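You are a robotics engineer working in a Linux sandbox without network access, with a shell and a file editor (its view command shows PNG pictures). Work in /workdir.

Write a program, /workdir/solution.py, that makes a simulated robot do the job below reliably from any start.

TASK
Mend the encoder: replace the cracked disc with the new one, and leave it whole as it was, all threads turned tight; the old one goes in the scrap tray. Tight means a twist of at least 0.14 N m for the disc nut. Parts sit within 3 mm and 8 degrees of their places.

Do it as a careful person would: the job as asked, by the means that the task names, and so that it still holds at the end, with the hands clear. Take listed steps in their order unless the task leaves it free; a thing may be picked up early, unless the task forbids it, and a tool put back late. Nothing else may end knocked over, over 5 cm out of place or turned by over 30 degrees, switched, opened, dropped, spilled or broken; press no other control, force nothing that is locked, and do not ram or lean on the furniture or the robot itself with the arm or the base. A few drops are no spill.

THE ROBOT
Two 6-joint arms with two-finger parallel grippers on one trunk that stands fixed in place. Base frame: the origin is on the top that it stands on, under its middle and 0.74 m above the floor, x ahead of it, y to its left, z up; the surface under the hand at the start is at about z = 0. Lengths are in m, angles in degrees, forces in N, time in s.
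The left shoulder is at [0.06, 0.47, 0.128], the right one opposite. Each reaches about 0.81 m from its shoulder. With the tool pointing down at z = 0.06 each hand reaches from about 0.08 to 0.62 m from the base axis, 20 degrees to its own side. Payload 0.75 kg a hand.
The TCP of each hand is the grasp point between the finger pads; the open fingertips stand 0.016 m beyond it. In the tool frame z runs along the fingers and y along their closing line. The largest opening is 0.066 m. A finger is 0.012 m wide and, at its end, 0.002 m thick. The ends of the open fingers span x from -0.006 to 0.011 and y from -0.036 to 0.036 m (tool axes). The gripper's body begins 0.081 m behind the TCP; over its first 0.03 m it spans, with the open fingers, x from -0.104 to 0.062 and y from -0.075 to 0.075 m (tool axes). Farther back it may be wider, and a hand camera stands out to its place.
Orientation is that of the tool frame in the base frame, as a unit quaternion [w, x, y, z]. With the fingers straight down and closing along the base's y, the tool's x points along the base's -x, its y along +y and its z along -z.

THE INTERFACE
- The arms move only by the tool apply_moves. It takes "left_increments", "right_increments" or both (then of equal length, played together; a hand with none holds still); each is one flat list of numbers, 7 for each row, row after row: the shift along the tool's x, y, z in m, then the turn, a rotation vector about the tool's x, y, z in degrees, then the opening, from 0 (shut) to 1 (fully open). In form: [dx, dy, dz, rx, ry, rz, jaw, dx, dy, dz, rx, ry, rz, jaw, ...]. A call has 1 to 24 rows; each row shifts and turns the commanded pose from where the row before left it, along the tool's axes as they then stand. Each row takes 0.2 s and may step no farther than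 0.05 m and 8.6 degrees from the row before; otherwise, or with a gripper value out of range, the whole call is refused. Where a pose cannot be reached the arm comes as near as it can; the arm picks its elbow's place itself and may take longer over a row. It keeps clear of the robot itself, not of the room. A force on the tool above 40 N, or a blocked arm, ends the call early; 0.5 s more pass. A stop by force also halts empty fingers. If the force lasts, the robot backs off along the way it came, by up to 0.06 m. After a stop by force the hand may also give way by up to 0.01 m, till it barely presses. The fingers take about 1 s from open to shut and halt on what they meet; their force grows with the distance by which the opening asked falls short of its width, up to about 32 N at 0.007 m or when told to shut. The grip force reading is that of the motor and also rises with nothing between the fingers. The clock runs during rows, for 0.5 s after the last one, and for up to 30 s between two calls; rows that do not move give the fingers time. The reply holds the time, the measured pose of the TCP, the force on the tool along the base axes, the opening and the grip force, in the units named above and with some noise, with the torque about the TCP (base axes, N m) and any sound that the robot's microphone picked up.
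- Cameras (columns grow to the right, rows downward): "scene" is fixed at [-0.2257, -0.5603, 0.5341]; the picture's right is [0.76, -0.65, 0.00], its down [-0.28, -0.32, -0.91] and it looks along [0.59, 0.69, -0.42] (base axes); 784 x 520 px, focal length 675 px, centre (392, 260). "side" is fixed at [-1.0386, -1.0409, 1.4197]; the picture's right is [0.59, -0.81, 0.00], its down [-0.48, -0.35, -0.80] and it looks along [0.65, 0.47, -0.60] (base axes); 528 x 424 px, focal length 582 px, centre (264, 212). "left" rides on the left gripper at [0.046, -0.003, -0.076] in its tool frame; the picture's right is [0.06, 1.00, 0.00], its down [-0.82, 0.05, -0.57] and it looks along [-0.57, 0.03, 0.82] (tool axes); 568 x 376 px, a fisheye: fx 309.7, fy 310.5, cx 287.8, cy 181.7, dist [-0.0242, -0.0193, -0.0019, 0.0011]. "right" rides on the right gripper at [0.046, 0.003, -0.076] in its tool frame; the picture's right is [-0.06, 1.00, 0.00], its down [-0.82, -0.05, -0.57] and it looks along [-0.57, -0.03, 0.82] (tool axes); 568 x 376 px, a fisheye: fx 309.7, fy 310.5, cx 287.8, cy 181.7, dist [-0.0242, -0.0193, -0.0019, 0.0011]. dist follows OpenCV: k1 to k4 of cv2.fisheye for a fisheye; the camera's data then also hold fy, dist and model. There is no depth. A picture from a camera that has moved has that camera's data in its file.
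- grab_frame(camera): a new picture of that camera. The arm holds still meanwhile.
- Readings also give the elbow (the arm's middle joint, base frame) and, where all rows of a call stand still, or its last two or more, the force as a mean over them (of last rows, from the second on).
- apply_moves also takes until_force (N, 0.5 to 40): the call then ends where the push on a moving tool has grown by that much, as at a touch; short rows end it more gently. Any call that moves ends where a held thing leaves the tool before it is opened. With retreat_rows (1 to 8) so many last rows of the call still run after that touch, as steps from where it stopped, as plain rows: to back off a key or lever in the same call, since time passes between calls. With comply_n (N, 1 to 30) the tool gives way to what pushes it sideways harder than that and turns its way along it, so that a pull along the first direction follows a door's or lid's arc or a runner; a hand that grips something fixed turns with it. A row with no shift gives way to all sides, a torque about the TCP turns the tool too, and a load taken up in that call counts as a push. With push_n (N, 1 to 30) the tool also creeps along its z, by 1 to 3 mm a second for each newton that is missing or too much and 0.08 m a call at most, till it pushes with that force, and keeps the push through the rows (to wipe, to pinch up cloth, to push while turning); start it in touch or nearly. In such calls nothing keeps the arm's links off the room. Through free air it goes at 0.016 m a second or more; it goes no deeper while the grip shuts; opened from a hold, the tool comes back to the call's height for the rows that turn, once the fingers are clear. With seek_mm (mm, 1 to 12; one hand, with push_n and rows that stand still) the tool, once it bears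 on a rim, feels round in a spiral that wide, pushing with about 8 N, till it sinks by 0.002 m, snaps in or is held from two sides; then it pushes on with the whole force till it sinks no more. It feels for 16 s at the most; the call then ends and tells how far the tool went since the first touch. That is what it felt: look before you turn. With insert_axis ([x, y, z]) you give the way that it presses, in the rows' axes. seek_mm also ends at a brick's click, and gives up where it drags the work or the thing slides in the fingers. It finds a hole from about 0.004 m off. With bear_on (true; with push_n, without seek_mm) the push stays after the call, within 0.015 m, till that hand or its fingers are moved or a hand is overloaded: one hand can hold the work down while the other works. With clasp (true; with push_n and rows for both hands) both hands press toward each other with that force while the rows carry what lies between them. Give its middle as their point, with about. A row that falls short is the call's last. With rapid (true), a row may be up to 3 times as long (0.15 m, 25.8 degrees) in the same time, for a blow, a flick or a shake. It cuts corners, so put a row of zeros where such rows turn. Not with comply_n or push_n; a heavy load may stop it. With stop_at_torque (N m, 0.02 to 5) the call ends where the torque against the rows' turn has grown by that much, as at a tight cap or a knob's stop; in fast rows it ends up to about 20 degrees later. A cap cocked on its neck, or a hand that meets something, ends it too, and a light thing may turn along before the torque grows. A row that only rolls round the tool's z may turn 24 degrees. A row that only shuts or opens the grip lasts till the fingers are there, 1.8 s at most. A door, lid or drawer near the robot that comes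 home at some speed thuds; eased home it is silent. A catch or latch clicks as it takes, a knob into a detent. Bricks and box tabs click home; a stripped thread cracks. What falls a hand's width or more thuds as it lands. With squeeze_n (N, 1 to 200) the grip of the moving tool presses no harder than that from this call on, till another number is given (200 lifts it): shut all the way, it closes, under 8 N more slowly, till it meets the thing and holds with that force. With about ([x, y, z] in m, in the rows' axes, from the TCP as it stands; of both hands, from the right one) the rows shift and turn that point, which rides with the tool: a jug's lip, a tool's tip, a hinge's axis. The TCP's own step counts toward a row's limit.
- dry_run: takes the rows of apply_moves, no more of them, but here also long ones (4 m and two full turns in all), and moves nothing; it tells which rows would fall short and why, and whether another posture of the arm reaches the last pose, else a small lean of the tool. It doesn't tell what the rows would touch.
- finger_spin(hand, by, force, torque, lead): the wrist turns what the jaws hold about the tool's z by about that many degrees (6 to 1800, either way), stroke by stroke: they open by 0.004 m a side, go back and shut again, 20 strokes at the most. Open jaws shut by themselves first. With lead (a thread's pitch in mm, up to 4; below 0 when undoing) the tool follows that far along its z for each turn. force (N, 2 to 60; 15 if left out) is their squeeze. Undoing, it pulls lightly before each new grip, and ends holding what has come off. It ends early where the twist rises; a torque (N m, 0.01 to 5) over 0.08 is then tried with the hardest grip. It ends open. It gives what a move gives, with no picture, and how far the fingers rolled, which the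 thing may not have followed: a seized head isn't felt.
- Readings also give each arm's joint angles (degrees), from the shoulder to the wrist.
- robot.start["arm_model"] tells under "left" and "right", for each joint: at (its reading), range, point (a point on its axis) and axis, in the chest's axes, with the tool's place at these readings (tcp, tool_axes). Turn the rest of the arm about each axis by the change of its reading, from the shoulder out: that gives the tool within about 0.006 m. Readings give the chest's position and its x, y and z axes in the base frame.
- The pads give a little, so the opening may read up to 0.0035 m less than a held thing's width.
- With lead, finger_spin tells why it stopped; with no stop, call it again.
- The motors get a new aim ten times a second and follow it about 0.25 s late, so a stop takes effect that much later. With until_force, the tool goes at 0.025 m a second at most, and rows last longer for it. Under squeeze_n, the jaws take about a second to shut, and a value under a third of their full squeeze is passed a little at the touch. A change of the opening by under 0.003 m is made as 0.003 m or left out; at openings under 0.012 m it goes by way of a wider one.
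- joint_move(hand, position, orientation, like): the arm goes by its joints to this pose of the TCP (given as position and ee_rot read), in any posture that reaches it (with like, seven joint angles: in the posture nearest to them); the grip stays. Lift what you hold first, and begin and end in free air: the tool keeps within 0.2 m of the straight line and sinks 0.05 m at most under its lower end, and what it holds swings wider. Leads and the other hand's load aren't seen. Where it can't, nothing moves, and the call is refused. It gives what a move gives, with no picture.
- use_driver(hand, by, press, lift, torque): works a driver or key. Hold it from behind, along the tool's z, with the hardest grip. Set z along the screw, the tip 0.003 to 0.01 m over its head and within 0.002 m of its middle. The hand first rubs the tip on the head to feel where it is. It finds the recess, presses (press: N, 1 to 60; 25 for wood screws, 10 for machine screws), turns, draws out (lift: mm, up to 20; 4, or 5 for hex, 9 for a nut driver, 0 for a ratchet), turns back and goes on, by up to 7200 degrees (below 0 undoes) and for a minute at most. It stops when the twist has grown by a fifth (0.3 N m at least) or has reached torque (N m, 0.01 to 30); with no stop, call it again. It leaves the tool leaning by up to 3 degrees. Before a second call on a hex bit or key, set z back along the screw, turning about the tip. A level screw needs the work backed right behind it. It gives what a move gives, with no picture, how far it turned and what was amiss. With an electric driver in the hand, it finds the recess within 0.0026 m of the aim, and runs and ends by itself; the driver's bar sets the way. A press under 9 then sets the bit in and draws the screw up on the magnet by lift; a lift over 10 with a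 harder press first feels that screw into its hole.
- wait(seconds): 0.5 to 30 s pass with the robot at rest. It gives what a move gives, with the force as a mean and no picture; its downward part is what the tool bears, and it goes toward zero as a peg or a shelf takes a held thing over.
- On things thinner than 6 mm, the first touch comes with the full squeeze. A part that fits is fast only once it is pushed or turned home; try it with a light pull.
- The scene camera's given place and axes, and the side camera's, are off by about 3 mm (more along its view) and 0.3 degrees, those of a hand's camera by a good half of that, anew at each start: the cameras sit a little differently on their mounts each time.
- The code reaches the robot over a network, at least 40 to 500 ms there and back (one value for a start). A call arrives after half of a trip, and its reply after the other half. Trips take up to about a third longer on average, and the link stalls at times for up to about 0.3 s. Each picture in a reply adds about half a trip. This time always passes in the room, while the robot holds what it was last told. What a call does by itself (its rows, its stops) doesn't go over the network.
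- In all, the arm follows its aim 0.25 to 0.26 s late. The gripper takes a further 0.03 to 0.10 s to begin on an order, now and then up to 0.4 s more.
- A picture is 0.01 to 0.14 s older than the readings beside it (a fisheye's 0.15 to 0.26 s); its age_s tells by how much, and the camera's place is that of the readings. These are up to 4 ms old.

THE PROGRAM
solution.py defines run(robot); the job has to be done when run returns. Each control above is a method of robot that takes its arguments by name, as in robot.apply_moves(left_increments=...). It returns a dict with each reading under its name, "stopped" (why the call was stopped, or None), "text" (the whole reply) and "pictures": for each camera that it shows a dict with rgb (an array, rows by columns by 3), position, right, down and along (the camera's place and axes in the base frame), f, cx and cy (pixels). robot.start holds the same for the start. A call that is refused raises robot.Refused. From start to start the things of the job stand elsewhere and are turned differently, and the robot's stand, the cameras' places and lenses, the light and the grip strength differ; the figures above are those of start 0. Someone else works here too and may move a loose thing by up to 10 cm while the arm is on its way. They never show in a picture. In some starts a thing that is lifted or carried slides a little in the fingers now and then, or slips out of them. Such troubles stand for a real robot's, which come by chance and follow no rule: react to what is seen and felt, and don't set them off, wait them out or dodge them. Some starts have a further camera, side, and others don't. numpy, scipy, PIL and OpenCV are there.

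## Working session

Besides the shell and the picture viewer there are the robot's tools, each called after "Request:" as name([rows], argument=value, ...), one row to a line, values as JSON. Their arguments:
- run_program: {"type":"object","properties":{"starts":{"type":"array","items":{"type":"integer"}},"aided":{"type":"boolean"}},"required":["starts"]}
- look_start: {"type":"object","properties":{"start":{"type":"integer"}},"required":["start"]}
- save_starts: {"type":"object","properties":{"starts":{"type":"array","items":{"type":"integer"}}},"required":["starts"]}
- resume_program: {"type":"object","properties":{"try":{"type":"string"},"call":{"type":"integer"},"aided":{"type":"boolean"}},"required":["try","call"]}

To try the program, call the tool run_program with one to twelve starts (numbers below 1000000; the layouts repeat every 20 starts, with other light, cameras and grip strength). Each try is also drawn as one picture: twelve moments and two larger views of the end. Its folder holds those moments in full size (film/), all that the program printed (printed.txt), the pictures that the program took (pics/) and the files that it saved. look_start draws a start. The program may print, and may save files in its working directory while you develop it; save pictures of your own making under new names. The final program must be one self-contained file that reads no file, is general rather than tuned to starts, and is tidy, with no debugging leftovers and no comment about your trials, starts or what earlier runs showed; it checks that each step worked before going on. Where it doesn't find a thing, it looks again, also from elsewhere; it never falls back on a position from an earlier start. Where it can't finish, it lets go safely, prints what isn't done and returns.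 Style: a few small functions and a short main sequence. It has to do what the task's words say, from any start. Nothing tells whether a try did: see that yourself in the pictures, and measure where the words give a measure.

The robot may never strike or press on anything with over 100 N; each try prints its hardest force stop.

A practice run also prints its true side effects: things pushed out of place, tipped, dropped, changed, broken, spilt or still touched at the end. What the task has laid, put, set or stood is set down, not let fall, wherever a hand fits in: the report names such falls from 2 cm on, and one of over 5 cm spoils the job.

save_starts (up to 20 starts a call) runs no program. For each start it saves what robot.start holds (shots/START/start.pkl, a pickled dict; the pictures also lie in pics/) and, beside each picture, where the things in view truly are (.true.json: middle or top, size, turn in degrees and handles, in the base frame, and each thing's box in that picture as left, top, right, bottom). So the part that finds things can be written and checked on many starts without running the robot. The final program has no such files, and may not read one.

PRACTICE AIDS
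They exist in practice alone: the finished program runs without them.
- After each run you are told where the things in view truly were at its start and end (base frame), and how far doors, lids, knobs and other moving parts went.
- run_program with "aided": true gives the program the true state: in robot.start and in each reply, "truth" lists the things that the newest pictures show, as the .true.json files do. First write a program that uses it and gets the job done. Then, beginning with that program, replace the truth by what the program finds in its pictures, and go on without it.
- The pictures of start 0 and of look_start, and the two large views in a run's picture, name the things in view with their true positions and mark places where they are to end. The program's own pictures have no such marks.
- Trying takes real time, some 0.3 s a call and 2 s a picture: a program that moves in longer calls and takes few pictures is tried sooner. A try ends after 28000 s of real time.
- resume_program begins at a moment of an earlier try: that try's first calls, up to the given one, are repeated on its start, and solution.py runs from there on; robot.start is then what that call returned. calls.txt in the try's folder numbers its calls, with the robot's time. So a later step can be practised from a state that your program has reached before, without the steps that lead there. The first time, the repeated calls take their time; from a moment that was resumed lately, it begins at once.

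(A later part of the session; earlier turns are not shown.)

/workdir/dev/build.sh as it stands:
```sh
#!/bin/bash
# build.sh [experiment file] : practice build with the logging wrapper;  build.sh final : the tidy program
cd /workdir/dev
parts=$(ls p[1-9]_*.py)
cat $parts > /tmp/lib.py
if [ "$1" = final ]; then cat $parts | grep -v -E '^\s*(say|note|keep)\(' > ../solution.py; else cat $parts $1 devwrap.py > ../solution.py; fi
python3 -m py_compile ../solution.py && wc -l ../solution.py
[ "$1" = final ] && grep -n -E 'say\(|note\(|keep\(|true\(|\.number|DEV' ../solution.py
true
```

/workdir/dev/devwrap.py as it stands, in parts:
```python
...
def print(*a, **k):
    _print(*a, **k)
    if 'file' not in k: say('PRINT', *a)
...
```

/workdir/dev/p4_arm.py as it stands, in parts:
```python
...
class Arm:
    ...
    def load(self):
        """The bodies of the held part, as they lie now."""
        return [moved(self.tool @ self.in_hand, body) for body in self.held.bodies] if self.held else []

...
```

View /tmp/m1.png

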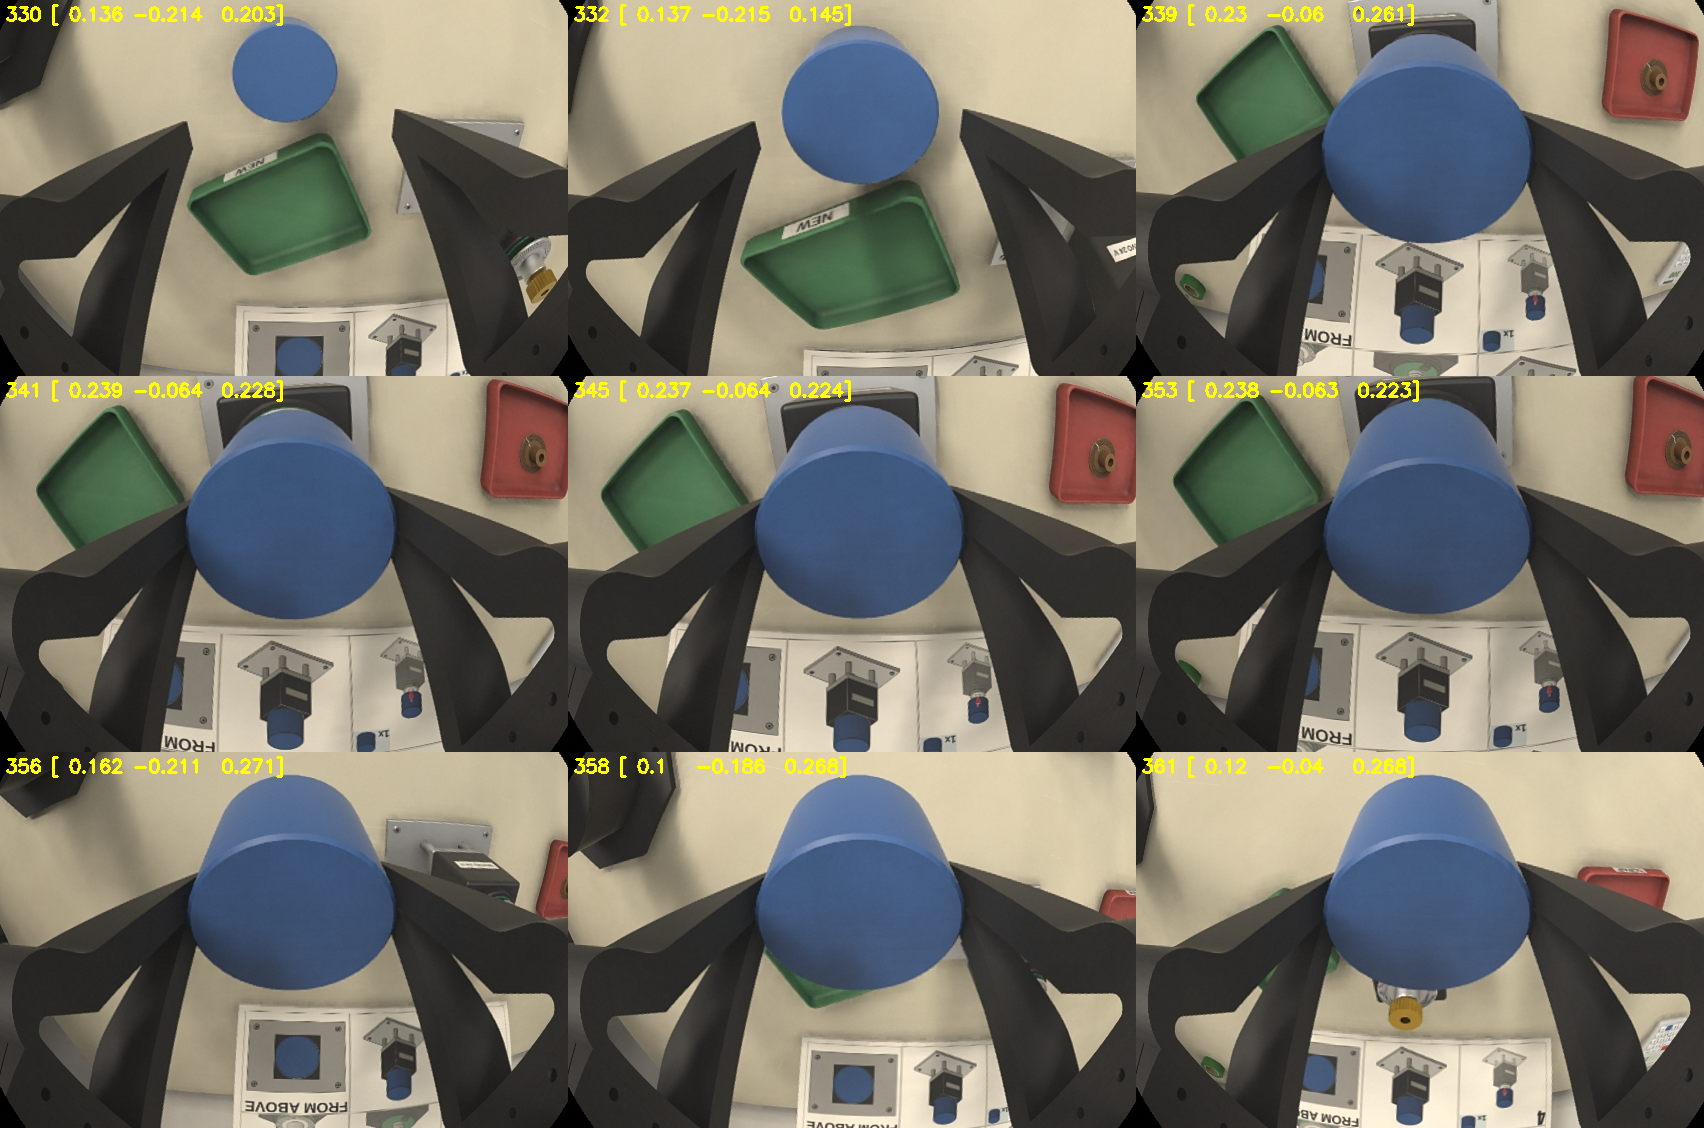

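View /tmp/m2.png

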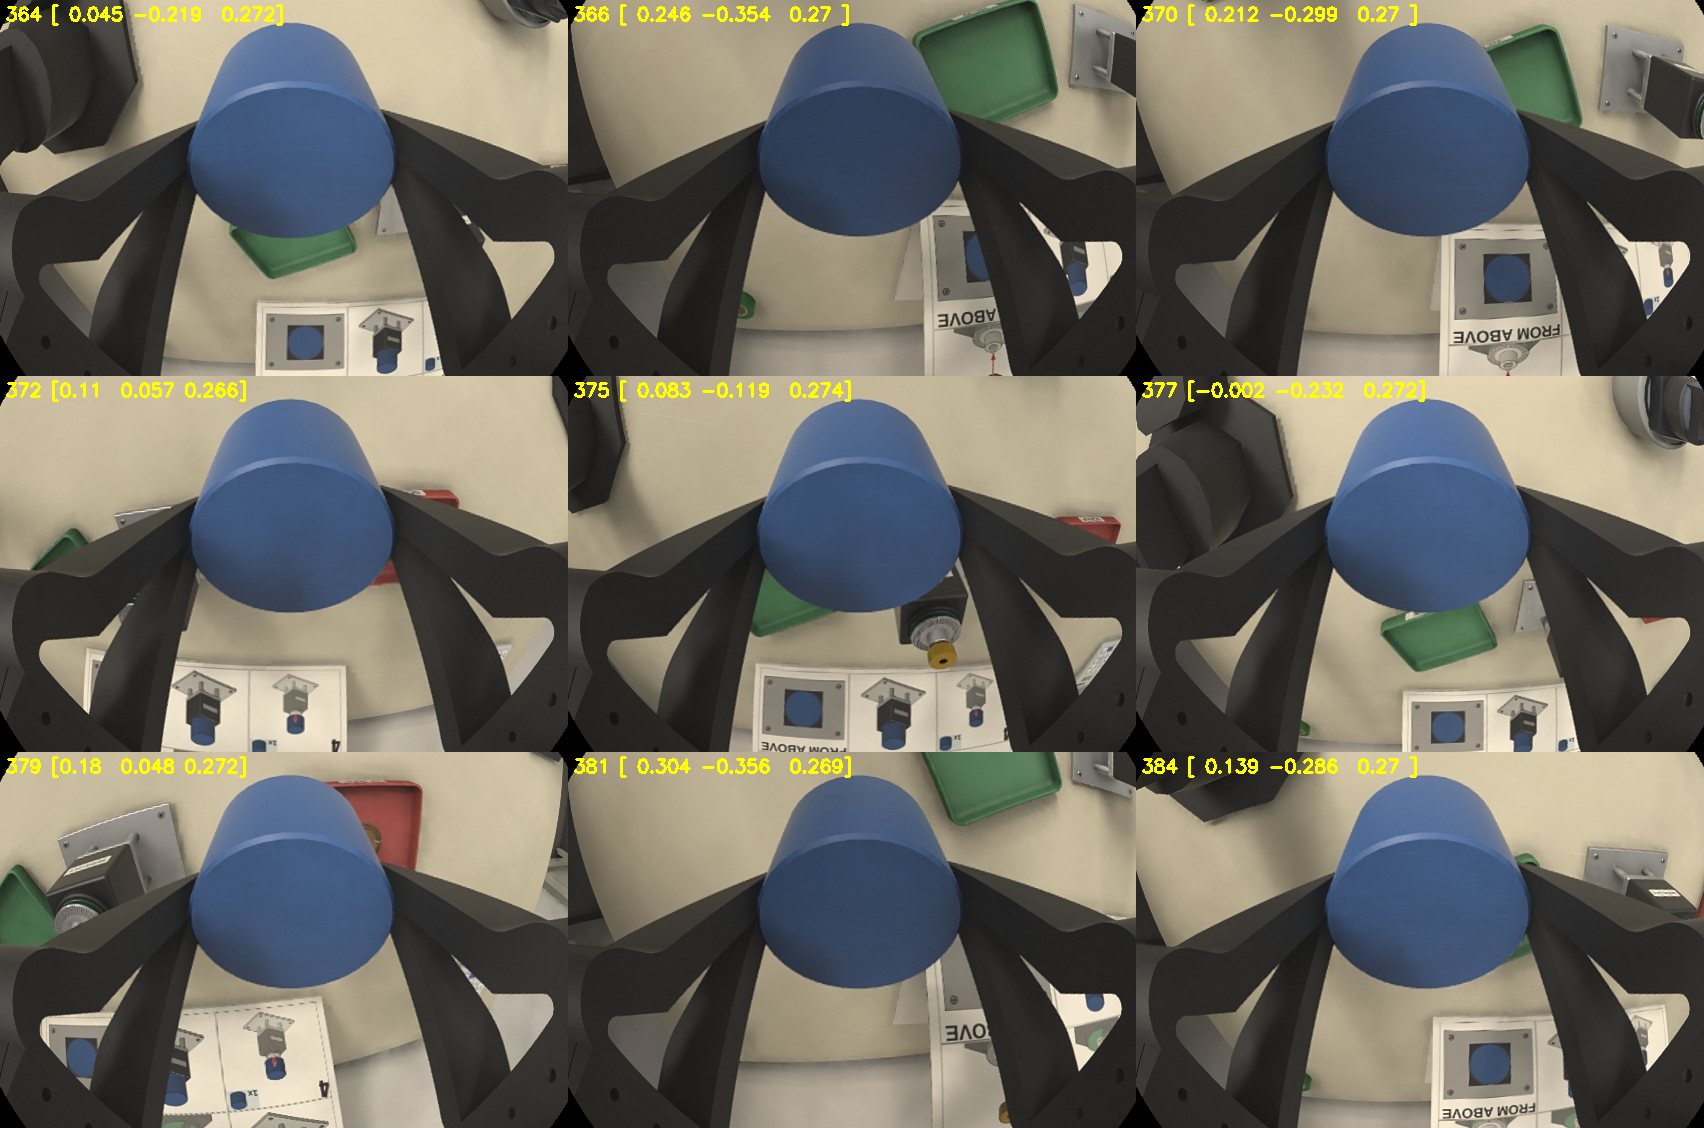

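View /workdir/runs/038_start1156/film.png

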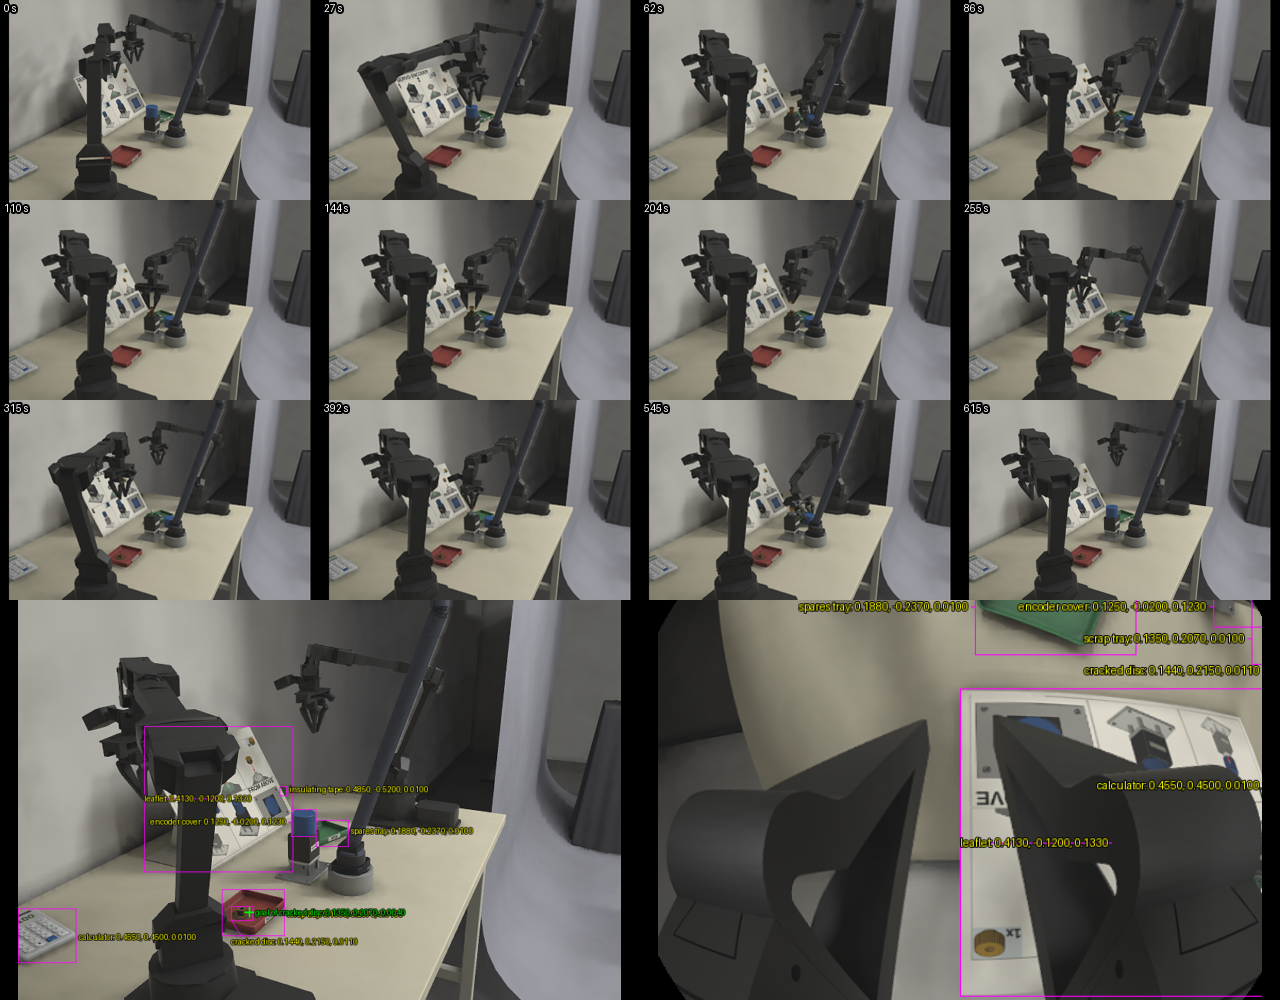

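```bash
cd /workdir; python3 - <<'E'
import glob,cv2,numpy as np,json
fs=sorted(glob.glob('runs/038_start1156/pics/*_right.png')+glob.glob('runs/038_start1156/pics/*_left.png'))[10:]
print(len(fs))
ims=[]
for f in fs:
    im=cv2.imread(f); j=json.load(open(f.replace('.png','.json')))
    im=im[0:260,114:454].copy()
    cv2.putText(im,f.split('/')[-1][:5]+' '+str(np.round(j['position'],2)),(5,15),0,0.5,(0,255,255),1); ims.append(im)
while len(ims)%5: ims.append(ims[0]*0)
rows=[np.hstack(ims[i:i+5]) for i in range(0,len(ims),5)]
cv2.imwrite('/tmp/m1.png',np.vstack(rows[:5]))
cv2.imwrite('/tmp/m2.png',np.vstack(rows[5:]))
E
cat dev/devwrap.py | head -120
```

```text
45


# ---- practice only
import pickle, atexit, time as _time
np.set_printoptions(suppress=True, precision=2, linewidth=220)
DEV = dict(calls=[], views=[], truth={}, clock=0)
class Logged:
    def __init__(s, robot):
        s.robot, s.start, s.Refused = robot, robot.start, robot.Refused
        DEV['start'] = {k: v for k, v in robot.start.items() if k != 'pictures'}
        s.note(robot.start)
    def note(s, r):
        for t in r.get('truth') or []: DEV['truth'][t['name']] = t
        DEV['clock'] = r.get('clock', DEV['clock'])
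    def __getattr__(s, name):
        def call(**kw):
            snapshot(); r = getattr(s.robot, name)(**kw); s.note(r)
            DEV['calls'].append((name, kw, {k: v for k, v in r.items() if k != 'pictures'}))
            extra = [l for l in r['text'].split('\n') if l.startswith(('heard', 'stopped'))]
            if extra: say('  #', len(DEV['calls']), ' | '.join(extra)[:150])
            return r
        return call
_LOG = open('log.txt', 'w')
def say(*a): print(f"[{DEV['clock']:.0f}s #{len(DEV['calls'])}]", *a, file=_LOG, flush=True)
_print = print
def print(*a, **k):
    _print(*a, **k)
    if 'file' not in k: say('PRINT', *a)
def true(name):
    t = DEV['truth'].get({'nut': 'disc nut', 'cover': 'encoder cover'}.get(name, name)); return t and (t['centre'], t['yaw'], t['tilt'])
_look = Arm.view
def _view(self, picture, joints):
    v = _look(self, picture, joints)
    v.number = len(DEV['views'])
    DEV['views'].append(dict(picture=dict(picture, rgb=cv2.imencode('.png', picture['rgb'])[1]), bench=self.bench, tool=v.tool, mount=self.mount, gap=self.gap, hand=self.hand, joints=joints, bias=self.bias, call=len(DEV['calls']),
                             held=self.held and self.held.name, in_hand=self.in_hand, truth=dict(DEV['truth'])))
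    return v
Arm.view = _view
_shift = Arm.shift
DEV['shifts'] = []
def _logged_shift(self, target, *a, **k):
    q0, l0 = self.joints, self.lead; goal = self.aim(target)
    try: _shift(self, target, *a, **k)
    finally: DEV['shifts'].append(dict(hand=self.hand, q0=q0, lead0=l0, goal=goal, q1=self.joints, lead1=self.lead, off=moved(self.tool,TIPS)-moved(target,TIPS), k=k, stopped=self.stopped, call=len(DEV['calls']), F=self.force))
Arm.shift = _logged_shift
DEV['notes'] = []
def note(view, name, frame): DEV['notes'].append((view.number, name, frame, view.tool))
DEV['states'] = {}
def keep(bench): DEV_BENCH.append(bench)
DEV_BENCH = []
def snapshot():
    if not DEV_BENCH: return
    b = DEV_BENCH[0]
    DEV['states'][len(DEV['calls'])] = dict(
        servo=b.servo, worker=b.worker and b.worker.hand,
        things={t.name: (t.place, t.fitted, t.level, t.lost) for t in b.parts},
        arms={a.hand: dict(bias=a.bias, lead=a.lead, opening=a.opening, held=a.held and a.held.name, in_hand=a.in_hand, bench=a.bench, mount=a.mount) for a in b.arms})
    DEV['maps'] = dict(bare=b.bare, red=b.red, clearance=b.clearance, barred=b.barred)
_run = run
def run(robot):
    try: _run(Logged(robot))
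    finally: snapshot(); pickle.dump(DEV, open('dev.pkl', 'wb'))
```

View /tmp/m1.png

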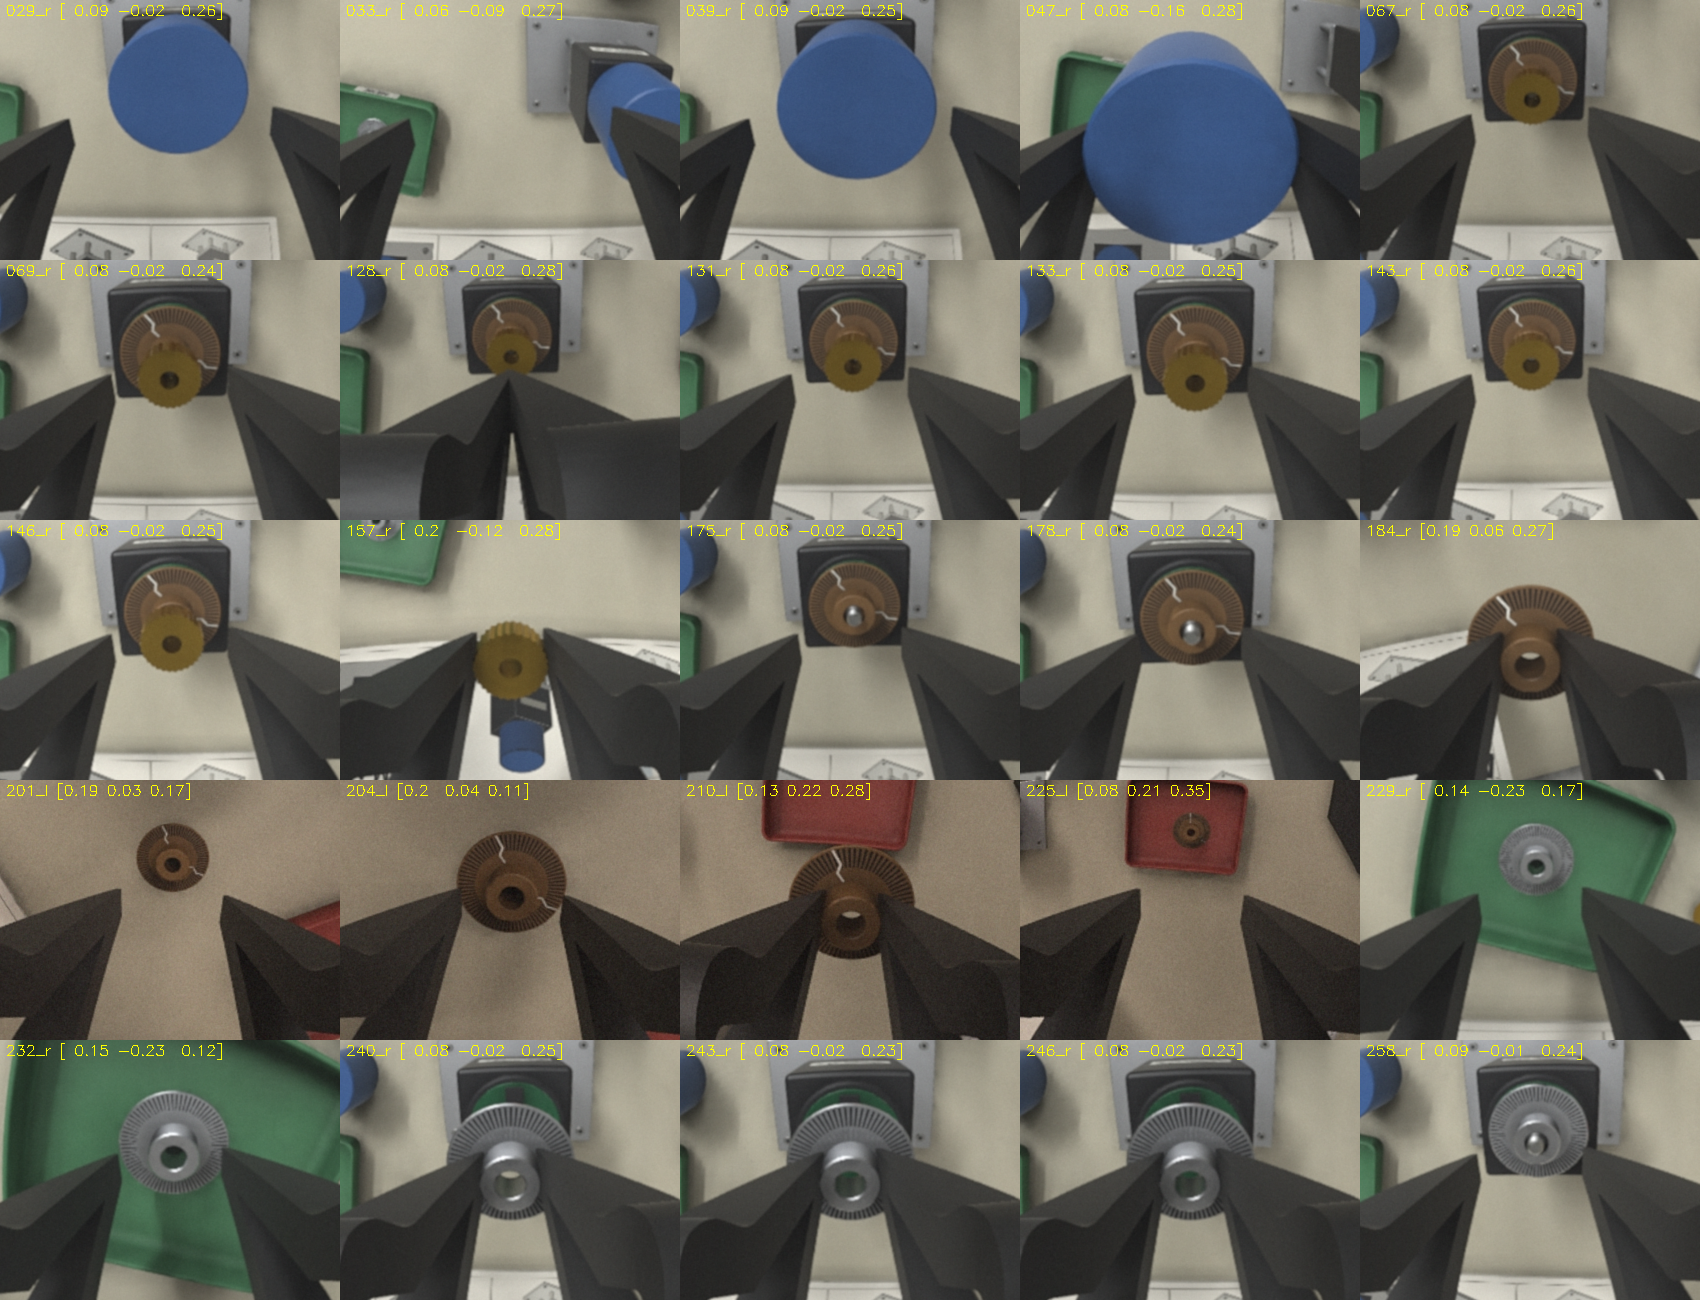

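```bash
cd /workdir; cp solution.py dev/keep/final_v3.py; dev/build.sh; grep -n -E '^\s*(say|note|keep)\(' dev/p*_*.py | cut -c1-200
```

```text
1354 ../solution.py
dev/p5_bench.py:38:    say('   servo', view.number, np.array(agree), moved(frame, SERVO_PIVOT) * 1000, turn_of(frame))
dev/p5_bench.py:64:    say('   sight', view.number, part.name, MAP[peaks][:, :2].ravel() * 1000, score[peaks], f'{score.max():.2f}')
dev/p5_bench.py:72:    say('   measure', view.number, part.name, np.array(agree), frame[:3, 3] * 1000, turn_of(frame))
dev/p5_bench.py:73:    note(view, part.name, frame)
dev/p5_bench.py:136:            say('first fix', arm.hand, self.servo[:3, 3] * 1000, turn_of(self.servo), 'bias', arm.bias)
dev/p5_bench.py:182:        note(view, 'inspect', pose(place))
dev/p5_bench.py:237:                say('found', part.name, part.place * 1000, true(part.name))
dev/p5_bench.py:262:                note(view, 'servo+cover' if self.cover.fitted else 'servo', self.servo)
dev/p6_job.py:26:    say('grip', part.name, f'gap {arm.gap * 1000:.1f}', in_hand[:3, 3] * 1000)
dev/p6_job.py:42:    say('stance', part.name, stance, bench.room(part.place, *stance))
dev/p6_job.py:65:        say('choose', seen * 1000, place * 1000)
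dev/p6_job.py:72:        say('set down', part.name, arm.underside() * 1000, arm.force, true(part.name))
dev/p6_job.py:102:    say('stroke', f'level {bench.nut.level * 1000:.1f} twist {arm.twist:.2f} gap {arm.gap * 1000:.1f}', (arm.underside() - bench.axis(0)) * 1000, true('nut'))
dev/p6_job.py:166:            say('moved in hand', arm.in_hand[:3, 3] * 1000, tilt_of(arm.in_hand), true(part.name))
dev/p6_job.py:170:        say('line up', (frame[:3, 3] - bench.axis(height)) * 1000, turn_of(frame), 'in hand', arm.in_hand[:3, 3] * 1000, true(part.name))
dev/p6_job.py:183:        say('lowered', (arm.underside() - bench.axis(0)) * 1000, arm.force, true(part.name))
dev/p6_job.py:196:        say('pressed', (arm.underside() - bench.axis(0)) * 1000, arm.force, true(part.name))
dev/p6_job.py:222:    say('twist', idle, np.array(twists[3:]), true('nut'))
dev/p6_job.py:239:    say('scrap check', [(p * 1000, on_map(bench.scrap_depth(), p[None])) for p in places])
dev/p6_job.py:252:    say('check', frame is not None and ((frame[:3, 3] - home) * 1000, tilt_of(frame)), true(part.name))
dev/p6_job.py:289:            say('push', force, arm.force, (arm.place - top[:3, 3]) * 1000, true('cover'))
dev/p6_job.py:321:    keep(bench)
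```

Request:
run_program(starts=[1156,1220], aided=true)

```text
start 1156: the program ran to its end; ended at 522 s after 300 calls; force stops 0; side effects: none; picture: runs/039_start1156/film.png
truly, at the start (base frame, m): new disc middle [0.188, -0.235, 0.011], turned -108.0 degrees; encoder cover middle [0.125, -0.02, 0.123], turned -90.0 degrees; scrap top [0.135, 0.21, 0.004], turned -90.0 degrees; leaflet middle [0.413, -0.12, 0.133], turned -91.0 degrees; spares tray middle [0.188, -0.235, 0.01], turned -108.0 degrees; scrap tray middle [0.135, 0.21, 0.01], turned -90.0 degrees
truly, at the end (base frame, m): new disc middle [0.125, -0.02, 0.12], turned -108.0 degrees; disc nut middle [0.125, -0.02, 0.134], turned -120.0 degrees; encoder cover middle [0.125, -0.02, 0.123], turned -91.0 degrees; cracked disc middle [0.147, 0.214, 0.011], turned -105.0 degrees; scrap top [0.135, 0.209, 0.004], turned -90.0 degrees; spares tray middle [0.188, -0.237, 0.01], turned -108.0 degrees; scrap tray middle [0.135, 0.209, 0.01], turned -90.0 degrees; leaflet middle [0.413, -0.12, 0.133], turned -91.0 degrees; calculator middle [0.455, 0.45, 0.01], turned -99.0 degrees; insulating tape middle [0.485, -0.52, 0.01], turned -90.0 degrees
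The encoder is mended.

start 1220: the program ran to its end; ended at 629 s after 374 calls; force stops 0; side effects: none; picture: runs/039_start1220/film.png
truly, at the start (base frame, m): new disc middle [0.305, -0.232, 0.011], turned -68.0 degrees; encoder cover middle [0.275, -0.07, 0.123], turned -90.0 degrees; scrap top [0.285, 0.16, 0.004], turned -90.0 degrees; scrap tray middle [0.285, 0.16, 0.01], turned -90.0 degrees; spares tray middle [0.305, -0.232, 0.01], turned -68.0 degrees; leaflet middle [0.575, -0.102, 0.133], turned -97.0 degrees
truly, at the end (base frame, m): new disc middle [0.275, -0.07, 0.12], turned -68.0 degrees; disc nut middle [0.275, -0.07, 0.134], turned -122.0 degrees; encoder cover middle [0.275, -0.07, 0.123], turned -76.0 degrees; cracked disc middle [0.297, 0.171, 0.011], turned -88.0 degrees; scrap top [0.285, 0.161, 0.004], turned -90.0 degrees; spares tray middle [0.305, -0.232, 0.01], turned -68.0 degrees; scrap tray middle [0.285, 0.161, 0.01], turned -90.0 degrees; leaflet middle [0.575, -0.102, 0.133], turned -97.0 degrees
Once more, as the cover has moved in the fingers.
The encoder is mended.
```

```bash
cd /workdir; awk 'NR>=215{printf "%s:%s%s  ", $1,$2,($4=="grab_frame"?"*":"")} END{print ""}' runs/038_start1156/calls.txt; grep -n -E "stroke|twist|lowered" runs/039_start1156/log.txt | cut -c1-260; grep -E "line up|moved in|choose|PRINT|measure .* cover|grip cover|set down cover|lowered|pressed|#" runs/039_start1220/log.txt | tail -42 | cut -c1-220
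```

```text
215:353.1  216:354.7  217:355.9  218:356.8  219:359.0  220:359.1*  221:360.8  222:363.1  223:363.2*  224:365.5  225:368.9  226:371.1  227:371.1*  228:373.3  229:373.4*  230:375.4  231:376.6  232:378.8  233:380.7  234:384.1  235:385.9  236:385.9*  237:387.5  238:387.6*  239:389.2  240:390.6  241:392.0  242:394.5  243:395.9  244:397.3  245:398.7  246:399.6  247:400.6  248:404.0  249:405.1  250:412.5  251:413.7  252:415.5  253:418.9  254:420.0  255:425.4  256:426.4  257:428.6  258:432.0  259:433.3  260:434.7  261:435.7  262:441.9  263:442.8  264:443.8  265:447.2  266:448.6  267:449.7  268:457.1  269:458.1  270:459.9  271:463.3  272:464.4  273:472.2  274:473.2  275:475.0  276:478.4  277:479.8  278:481.1  279:482.3  280:490.0  281:491.0  282:492.0  283:492.9  284:493.9  285:494.9  286:495.9  287:496.9  288:497.8  289:500.0  290:501.2  291:502.6  292:504.6  293:506.5  294:506.6*  295:508.7  296:510.1  297:510.2*  298:513.0  299:513.1*  300:514.6  301:514.7*  302:517.0  303:517.1*  304:519.8  305:519.9*  306:522.3  307:524.5  308:524.6*  309:526.7  310:526.8*  311:529.0  312:530.4  313:532.6  314:534.7  315:537.3  316:537.4*  317:539.8  318:542.2  319:543.8  320:545.3  321:546.9  322:548.5  323:550.1  324:551.6  325:552.8  326:553.8  327:556.2  328:558.0  329:559.8  330:562.0  331:562.0*  332:564.1  333:564.2*  334:566.5  335:567.9  336:570.0  337:572.0  338:574.3  339:575.7  340:575.8*  341:578.5  342:578.6*  343:580.2  344:580.3*  345:581.9  346:583.2  347:584.8  348:586.0  349:587.8  350:590.3  351:590.3*  352:592.7  353:594.5  354:596.0  355:597.6  356:599.2  357:600.8  358:601.9  359:604.5  360:607.1  361:609.3  362:611.2  363:614.6  
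19:[85s #56] stroke level 127.7 twist 0.08 gap 20.8 [ -0.64  -0.21 127.2 ] ([0.125, -0.02, 0.135], 153.0, 0)
21:[95s #61] stroke level 128.6 twist 0.04 gap 20.4 [ -0.66  -0.53 128.45] ([0.125, -0.02, 0.136], 112.0, 0)
23:[106s #66] stroke level 129.5 twist -0.04 gap 20.4 [ -0.34   0.32 129.47] ([0.125, -0.02, 0.136], 81.0, 0)
25:[116s #71] stroke level 130.4 twist 0.06 gap 20.4 [ -0.53   0.18 130.48] ([0.125, -0.02, 0.137], 51.0, 0)
27:[128s #77] stroke level 131.3 twist 0.05 gap 20.4 [ -0.59   0.39 131.2 ] ([0.125, -0.02, 0.138], 20.0, 0)
29:[140s #83] stroke level 132.2 twist 0.02 gap 20.4 [ -0.77  -0.68 132.29] ([0.125, -0.02, 0.139], -10.0, 0)
31:[157s #93] stroke level 133.2 twist -0.00 gap 20.4 [  0.15   0.51 133.35] ([0.125, -0.02, 0.14], -40.0, 1)
59:[310s #185] lowered [ -0.25   0.28 125.09] [ 0.3 -2.   2.2] ([0.125, -0.02, 0.132], -106.0, 2)
75:[353s #213] lowered [  0.16  -0.3  132.89] [-0.4 -4.5  8.2] ([0.125, -0.02, 0.139], 75.0, 0)
76:[356s #214] stroke level 132.3 twist -0.06 gap 20.4 [ -0.25   0.13 132.19] ([0.125, -0.02, 0.139], -6.0, 0)
78:[375s #223] stroke level 131.4 twist -0.03 gap 20.4 [  0.09  -0.38 131.27] ([0.125, -0.02, 0.138], 24.0, 0)
80:[388s #229] stroke level 130.4 twist -0.02 gap 20.4 [  0.07  -0.39 131.85] ([0.125, -0.02, 0.137], 54.0, 0)
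82:[406s #236] stroke level 129.5 twist -0.03 gap 20.4 [ -0.2   -0.02 130.52] ([0.125, -0.02, 0.137], 84.0, 0)
84:[421s #242] stroke level 128.6 twist -0.02 gap 20.4 [ -0.02  -0.32 129.02] ([0.125, -0.02, 0.136], 115.0, 0)
86:[438s #247] stroke level 127.7 twist 0.01 gap 20.4 [ -0.01  -0.43 127.2 ] ([0.125, -0.02, 0.135], 144.0, 0)
89:[450s #252] stroke level 127.0 twist 0.15 gap 20.5 [  0.52  -0.19 127.35] ([0.125, -0.02, 0.134], -114.0, 0)
90:[454s #256] twist 0.026417842752866745 [0.17 0.16 0.2  0.21] ([0.125, -0.02, 0.134], -120.0, 0)
105:[491s #283] lowered [ -0.7   -0.02 101.62] [-0.7 -5.7  0.8] ([0.125, -0.02, 0.125], -91.0, 1)
[497s #286] grip cover gap 54.1 [ 1.95 -0.49 36.95]
[505s #291]    servo 43 [0.78 1.   1.  ] [285.39 -63.17 130.27] [ 0.07  1.75 -0.01]
[505s #291]    measure 43 cover [0.9] [275.63 -61.31 154.14] [-0.4  -1.47  1.05]
[505s #291] line up [-4.94  0.79 41.14] [-0.4  -1.47  1.05] in hand [ 1.73 -0.08 38.45] ([0.276, -0.069, 0.178], -84.0, 1)
[511s #295]    servo 44 [0.77 0.96 1.  ] [281.85 -61.71 129.16] [-0.04  1.43  1.6 ]
[511s #295]    measure 44 cover [0.93] [279.6  -62.14 114.  ] [ 1.28 -0.38 -0.46]
[511s #295] line up [-0.97 -0.04  1.  ] [ 1.28 -0.38 -0.46] in hand [ 2.55 -0.08 38.15] ([0.282, -0.071, 0.136], -85.0, 3)
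[515s #299]    servo 45 [0.79 1.   1.  ] [279.67 -61.98 129.89] [ 0.06 -0.28  1.45]
[515s #299]    measure 45 cover [0.92] [281.04 -62.1  113.79] [ 1.32  1.58 -0.44]
[515s #299] line up [0.46 0.   0.79] [ 1.32  1.58 -0.44] in hand [ 3.48 -0.07 38.05] ([0.283, -0.071, 0.136], -84.0, 5)
[524s #306]    servo 46 [0.79 1.   0.  ] [277.13 -61.82 130.85] [-0.02 -2.02  1.28]
[524s #306]    measure 46 cover [0.81] [282.24 -62.32 112.61] [ 0.3   3.45 -0.07]
[524s #306] line up [ 1.66 -0.21 -0.39] [ 0.3   3.45 -0.07] in hand [ 4.54 -0.19 37.8 ] ([0.282, -0.07, 0.135], -83.0, 6)
[528s #310]    servo 47 [0.81 0.96 0.  ] [275.61 -61.74 131.02] [ 0.01 -4.52  0.95]
[528s #310]    measure 47 cover [0.49] [282.27 -62.82 113.18] [-0.82  1.84  0.03]
[528s #310] moved in hand [ 4.54 -0.19 37.8 ] 174.80486349374942 ([0.278, -0.07, 0.136], -82.0, 8)
[533s #313] choose [ 184. -208.    0.] [ 184. -208.    0.]
[548s #321] set down cover [ 189.49 -206.48    6.86] [0.6 1.1 3.3] ([0.184, -0.221, 0.025], -77.0, 4)
[551s #323] PRINT Once more, as the cover has moved in the fingers.
[551s #323] stance cover (0, 0) 0.03
[553s #325]    sight 49 cover [ 188. -208.] [0.93] 0.93
[553s #325]    measure 49 cover [0.83] [ 183.32 -207.53    4.57] [-0.16 -0.96  0.  ]
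[555s #327]    measure 50 cover [0.98] [ 185.76 -205.95    4.41] [-0.35  1.92  0.01]
[560s #330] grip cover gap 52.8 [ 1.58  1.14 36.86]
[568s #335]    servo 51 [0.86 1.   0.  ] [277.05 -63.04 129.58] [ 0.03 -0.    1.58]
[568s #335]    measure 51 cover [0.9] [287.83 -61.55 153.61] [-0.7   2.66 -0.4 ]
[568s #335] line up [ 7.26  0.55 40.61] [-0.7   2.66 -0.4 ] in hand [-2.    0.01 38.88] ([0.278, -0.069, 0.178], -79.0, 1)
[578s #342]    servo 52 [1. 1. 1.] [286.04 -60.22 128.61] [-0.33  3.97  0.48]
[578s #342]    measure 52 cover [0.91] [275.54 -63.51 113.86] [-0.52 -3.54  0.25]
[578s #342] line up [-5.04 -1.41  0.86] [-0.52 -3.54  0.25] in hand [-1.93  0.05 38.89] ([0.269, -0.071, 0.137], -78.0, 3)
[587s #349]    servo 53 [1. 1. 1.] [280.52 -62.58 129.74] [ 0.14 -0.3   1.12]
[587s #349]    measure 53 cover [0.93] [281.34 -61.89 113.65] [ 0.48  0.29 -0.24]
[587s #349] line up [0.77 0.21 0.65] [ 0.48  0.29 -0.24] in hand [-1.91  0.03 38.84] ([0.276, -0.07, 0.137], -78.0, 1)
[593s #353] lowered [  0.82   1.06 104.59] [-1.  -4.5  8.1] ([0.277, -0.069, 0.128], -78.0, 2)
[599s #357] pressed [  0.25   0.85 101.65] [-3.6 -7.   1.3] ([0.276, -0.069, 0.125], -78.0, 3)
[602s #360]    servo 54 [1.   1.   1.   0.99] [279.81 -62.75 130.55] [ 0.17 -0.23  1.1 ]
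[602s #360]    measure 54 cover [0.99] [280.46 -62.16 100.12] [-0.09  0.11  0.  ]
[602s #360] check (array([-0.11, -0.06,  0.12]), np.float64(0.14714467338404327)) ([0.275, -0.07, 0.124], -76.0, 0)
[618s #369] push 16 [ 0.2  3.3 19. ] [1.79 2.27 1.65] ([0.275, -0.07, 0.124], -76.0, 1)
[621s #370]   # 370 heard: snap
[621s #370] push 22 [-2.4 -0.2 27. ] [1.66 2.42 0.72] ([0.275, -0.07, 0.123], -76.0, 0)
[625s #372] PRINT The encoder is mended.
```

```bash
cd /workdir; cat dev/notes.py; cat dev/held.py; cat dev/mkresume.py | cut -c1-220; cat dev/load.py
```

```text
exec(open('/workdir/dev/load.py').read())
# notes.py RUN view... : overlays
D=load(sys.argv[1]); parts={p.name:p for p in (make_cover(),make_nut(),make_disc('cracked disc',0,0),make_disc('new disc',0,0))}
ims=[]; nums=[int(a) for a in sys.argv[2:]] or sorted({n[0] for n in D['notes']})
for k in nums:
    v=mkview(D['views'][k]); items=[]; im=None
    for n,name,F,tool in D['notes']:
        if n==k and name!='inspect':
            F=v.tool@np.linalg.inv(tool)@F
            items.append((servo_marks(name!='servo') if name.startswith('servo') else parts[name].marks,F))
    im=overlay(v.rgb,v,items,2); cv2.putText(im,str(k),(10,40),0,1.2,(255,255,0),2)
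    ims.append(im[:560,200:940] if len(nums)>2 else im)
sheet(ims,min(3,len(ims)) if len(ims)!=4 else 2)
import pickle, sys, numpy as np
from scipy.spatial.transform import Rotation as R
# held.py RUN a b : truth of held part against the tool
D=pickle.load(open(f'/workdir/runs/{sys.argv[1]}/dev.pkl','rb')); a,b=int(sys.argv[2]),int(sys.argv[3]); first=D.get('first',0)
for k,(n,kw,r) in enumerate(D['calls'],1):
    if a<=k+first<=b and n!='grab_frame':
        h='left' if 'left_increments' in kw else 'right'
        st=D['states'][k-1]['arms'][h]; name=sys.argv[4] if len(sys.argv)>4 else st['held'] or '#'
        t=[t for t in r.get('truth',[]) if name in t['name'] and 'centre' in t and (name!='nut' or 'nut' in t['name'])]
        w,x,y,z=r[h+'_ee_rot']; M=R.from_quat([x,y,z,w]).as_matrix()
        print(k+first,r['clock'],h[0],r[h+'_position'],'yaw',round(np.degrees(np.arctan2(-M[0,1],M[1,1])),1),'gap',r[h+'_finger_gap'],r[h+'_grasp_force'],'F',r[h+'_wrist_force'],t and (t[0]['centre'],t[0]['yaw'],t[0]['tilt'],np.round((np.array(t[0]['centre'])-r[h+'_position'])*1000)),r.get('heard') or '',r['stopped'] or '')
import sys,pickle,base64,zlib,subprocess
run,call,exp=sys.argv[1],int(sys.argv[2]),sys.argv[3]
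D=pickle.load(open(f'/workdir/runs/{run}/dev.pkl','rb'))
call-=D.get('first',0)
maps={k:(v.astype('float16') if k=='clearance' else v) for k,v in D['maps'].items()}
blob=base64.b64encode(zlib.compress(pickle.dumps((D['states'][call],maps)),9)).decode()
open('/workdir/dev/_resume.py','w').write(f'''
import base64, zlib, pickle
def restore(robot):
    state, maps = pickle.loads(zlib.decompress(base64.b64decode({blob!r})))
    DEV['first'] = {int(sys.argv[2])}
    b = Bench(robot); keep(b)
    b.servo = state['servo']; b.bare, b.clearance = maps['bare'], maps['clearance'].astype(float)
    things = {{t.name: t for t in b.parts}}
    for n, v in state['things'].items(): things[n].place, things[n].fitted, things[n].level, things[n].lost = v[:4]
    b.red = maps['red']; b.barred = maps.get('barred', b.barred)
    for a in b.arms:
        for k, v in state['arms'][a.hand].items(): setattr(a, k, v)
        a.held = a.held and things[a.held]
        if a.hand == state['worker']: b.worker = a
    return b
'''+open('/workdir/dev/'+exp).read())
subprocess.run(['/workdir/dev/build.sh','_resume.py'])
import sys,pickle
sys.path.insert(0,'/tmp')
exec(open('/tmp/lib.py').read())
exec(open('/workdir/dev/dbg.py').read())
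def load(d):
    return pickle.load(open(f'/workdir/runs/{d}/dev.pkl','rb'))
def mkview(e):
    p=dict(e['picture'],rgb=cv2.imdecode(e['picture']['rgb'],1))
    v=View(p,e['bench'],e['tool'],e['mount'],e['gap']); v.rgb=p['rgb']; v.e=e
    return v
```

```bash
cd /workdir; cat dev/dbg.py | head -40; python3 dev/notes.py 039_start1220 43 44 45 46 47 51 52 53 54; ls -t /tmp/*.png | head -2
```

```text
from PIL import Image
import pickle
np.set_printoptions(suppress=True,precision=2,linewidth=220)
def overlay(rgb,v,items,sc=3,gamma=0.8):
    im=cv2.resize((255*(rgb/255.)**gamma).astype(np.uint8),None,fx=sc,fy=sc,interpolation=cv2.INTER_CUBIC)
    for marks,F in items:
        for m in marks:
            if isinstance(m,Spots): px=v.pixels(moved(F,m.points))
            else: px=m.visible(v,F)[1]
            for p in px: cv2.circle(im,tuple(np.round(((p+.5)*sc-.5)*16).astype(int).tolist()),14,(255,0,0),-1,cv2.LINE_AA,4)
    cs,_=cv2.findContours(cv2.resize(v.blind,None,fx=sc,fy=sc,interpolation=cv2.INTER_NEAREST),cv2.RETR_LIST,cv2.CHAIN_APPROX_NONE); cv2.drawContours(im,cs,-1,(0,255,255),1)
    return im
def sheet(ims,cols,out='/tmp/a.png'):
    h=max(i.shape[0] for i in ims); w=max(i.shape[1] for i in ims)
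    W=np.zeros((h*((len(ims)+cols-1)//cols),w*cols,3),np.uint8)
    for k,i in enumerate(ims): W[(k//cols)*h:(k//cols)*h+i.shape[0],(k%cols)*w:(k%cols)*w+i.shape[1]]=i
    Image.fromarray(W).save(out)
/tmp/a.png
/tmp/m2.png
```

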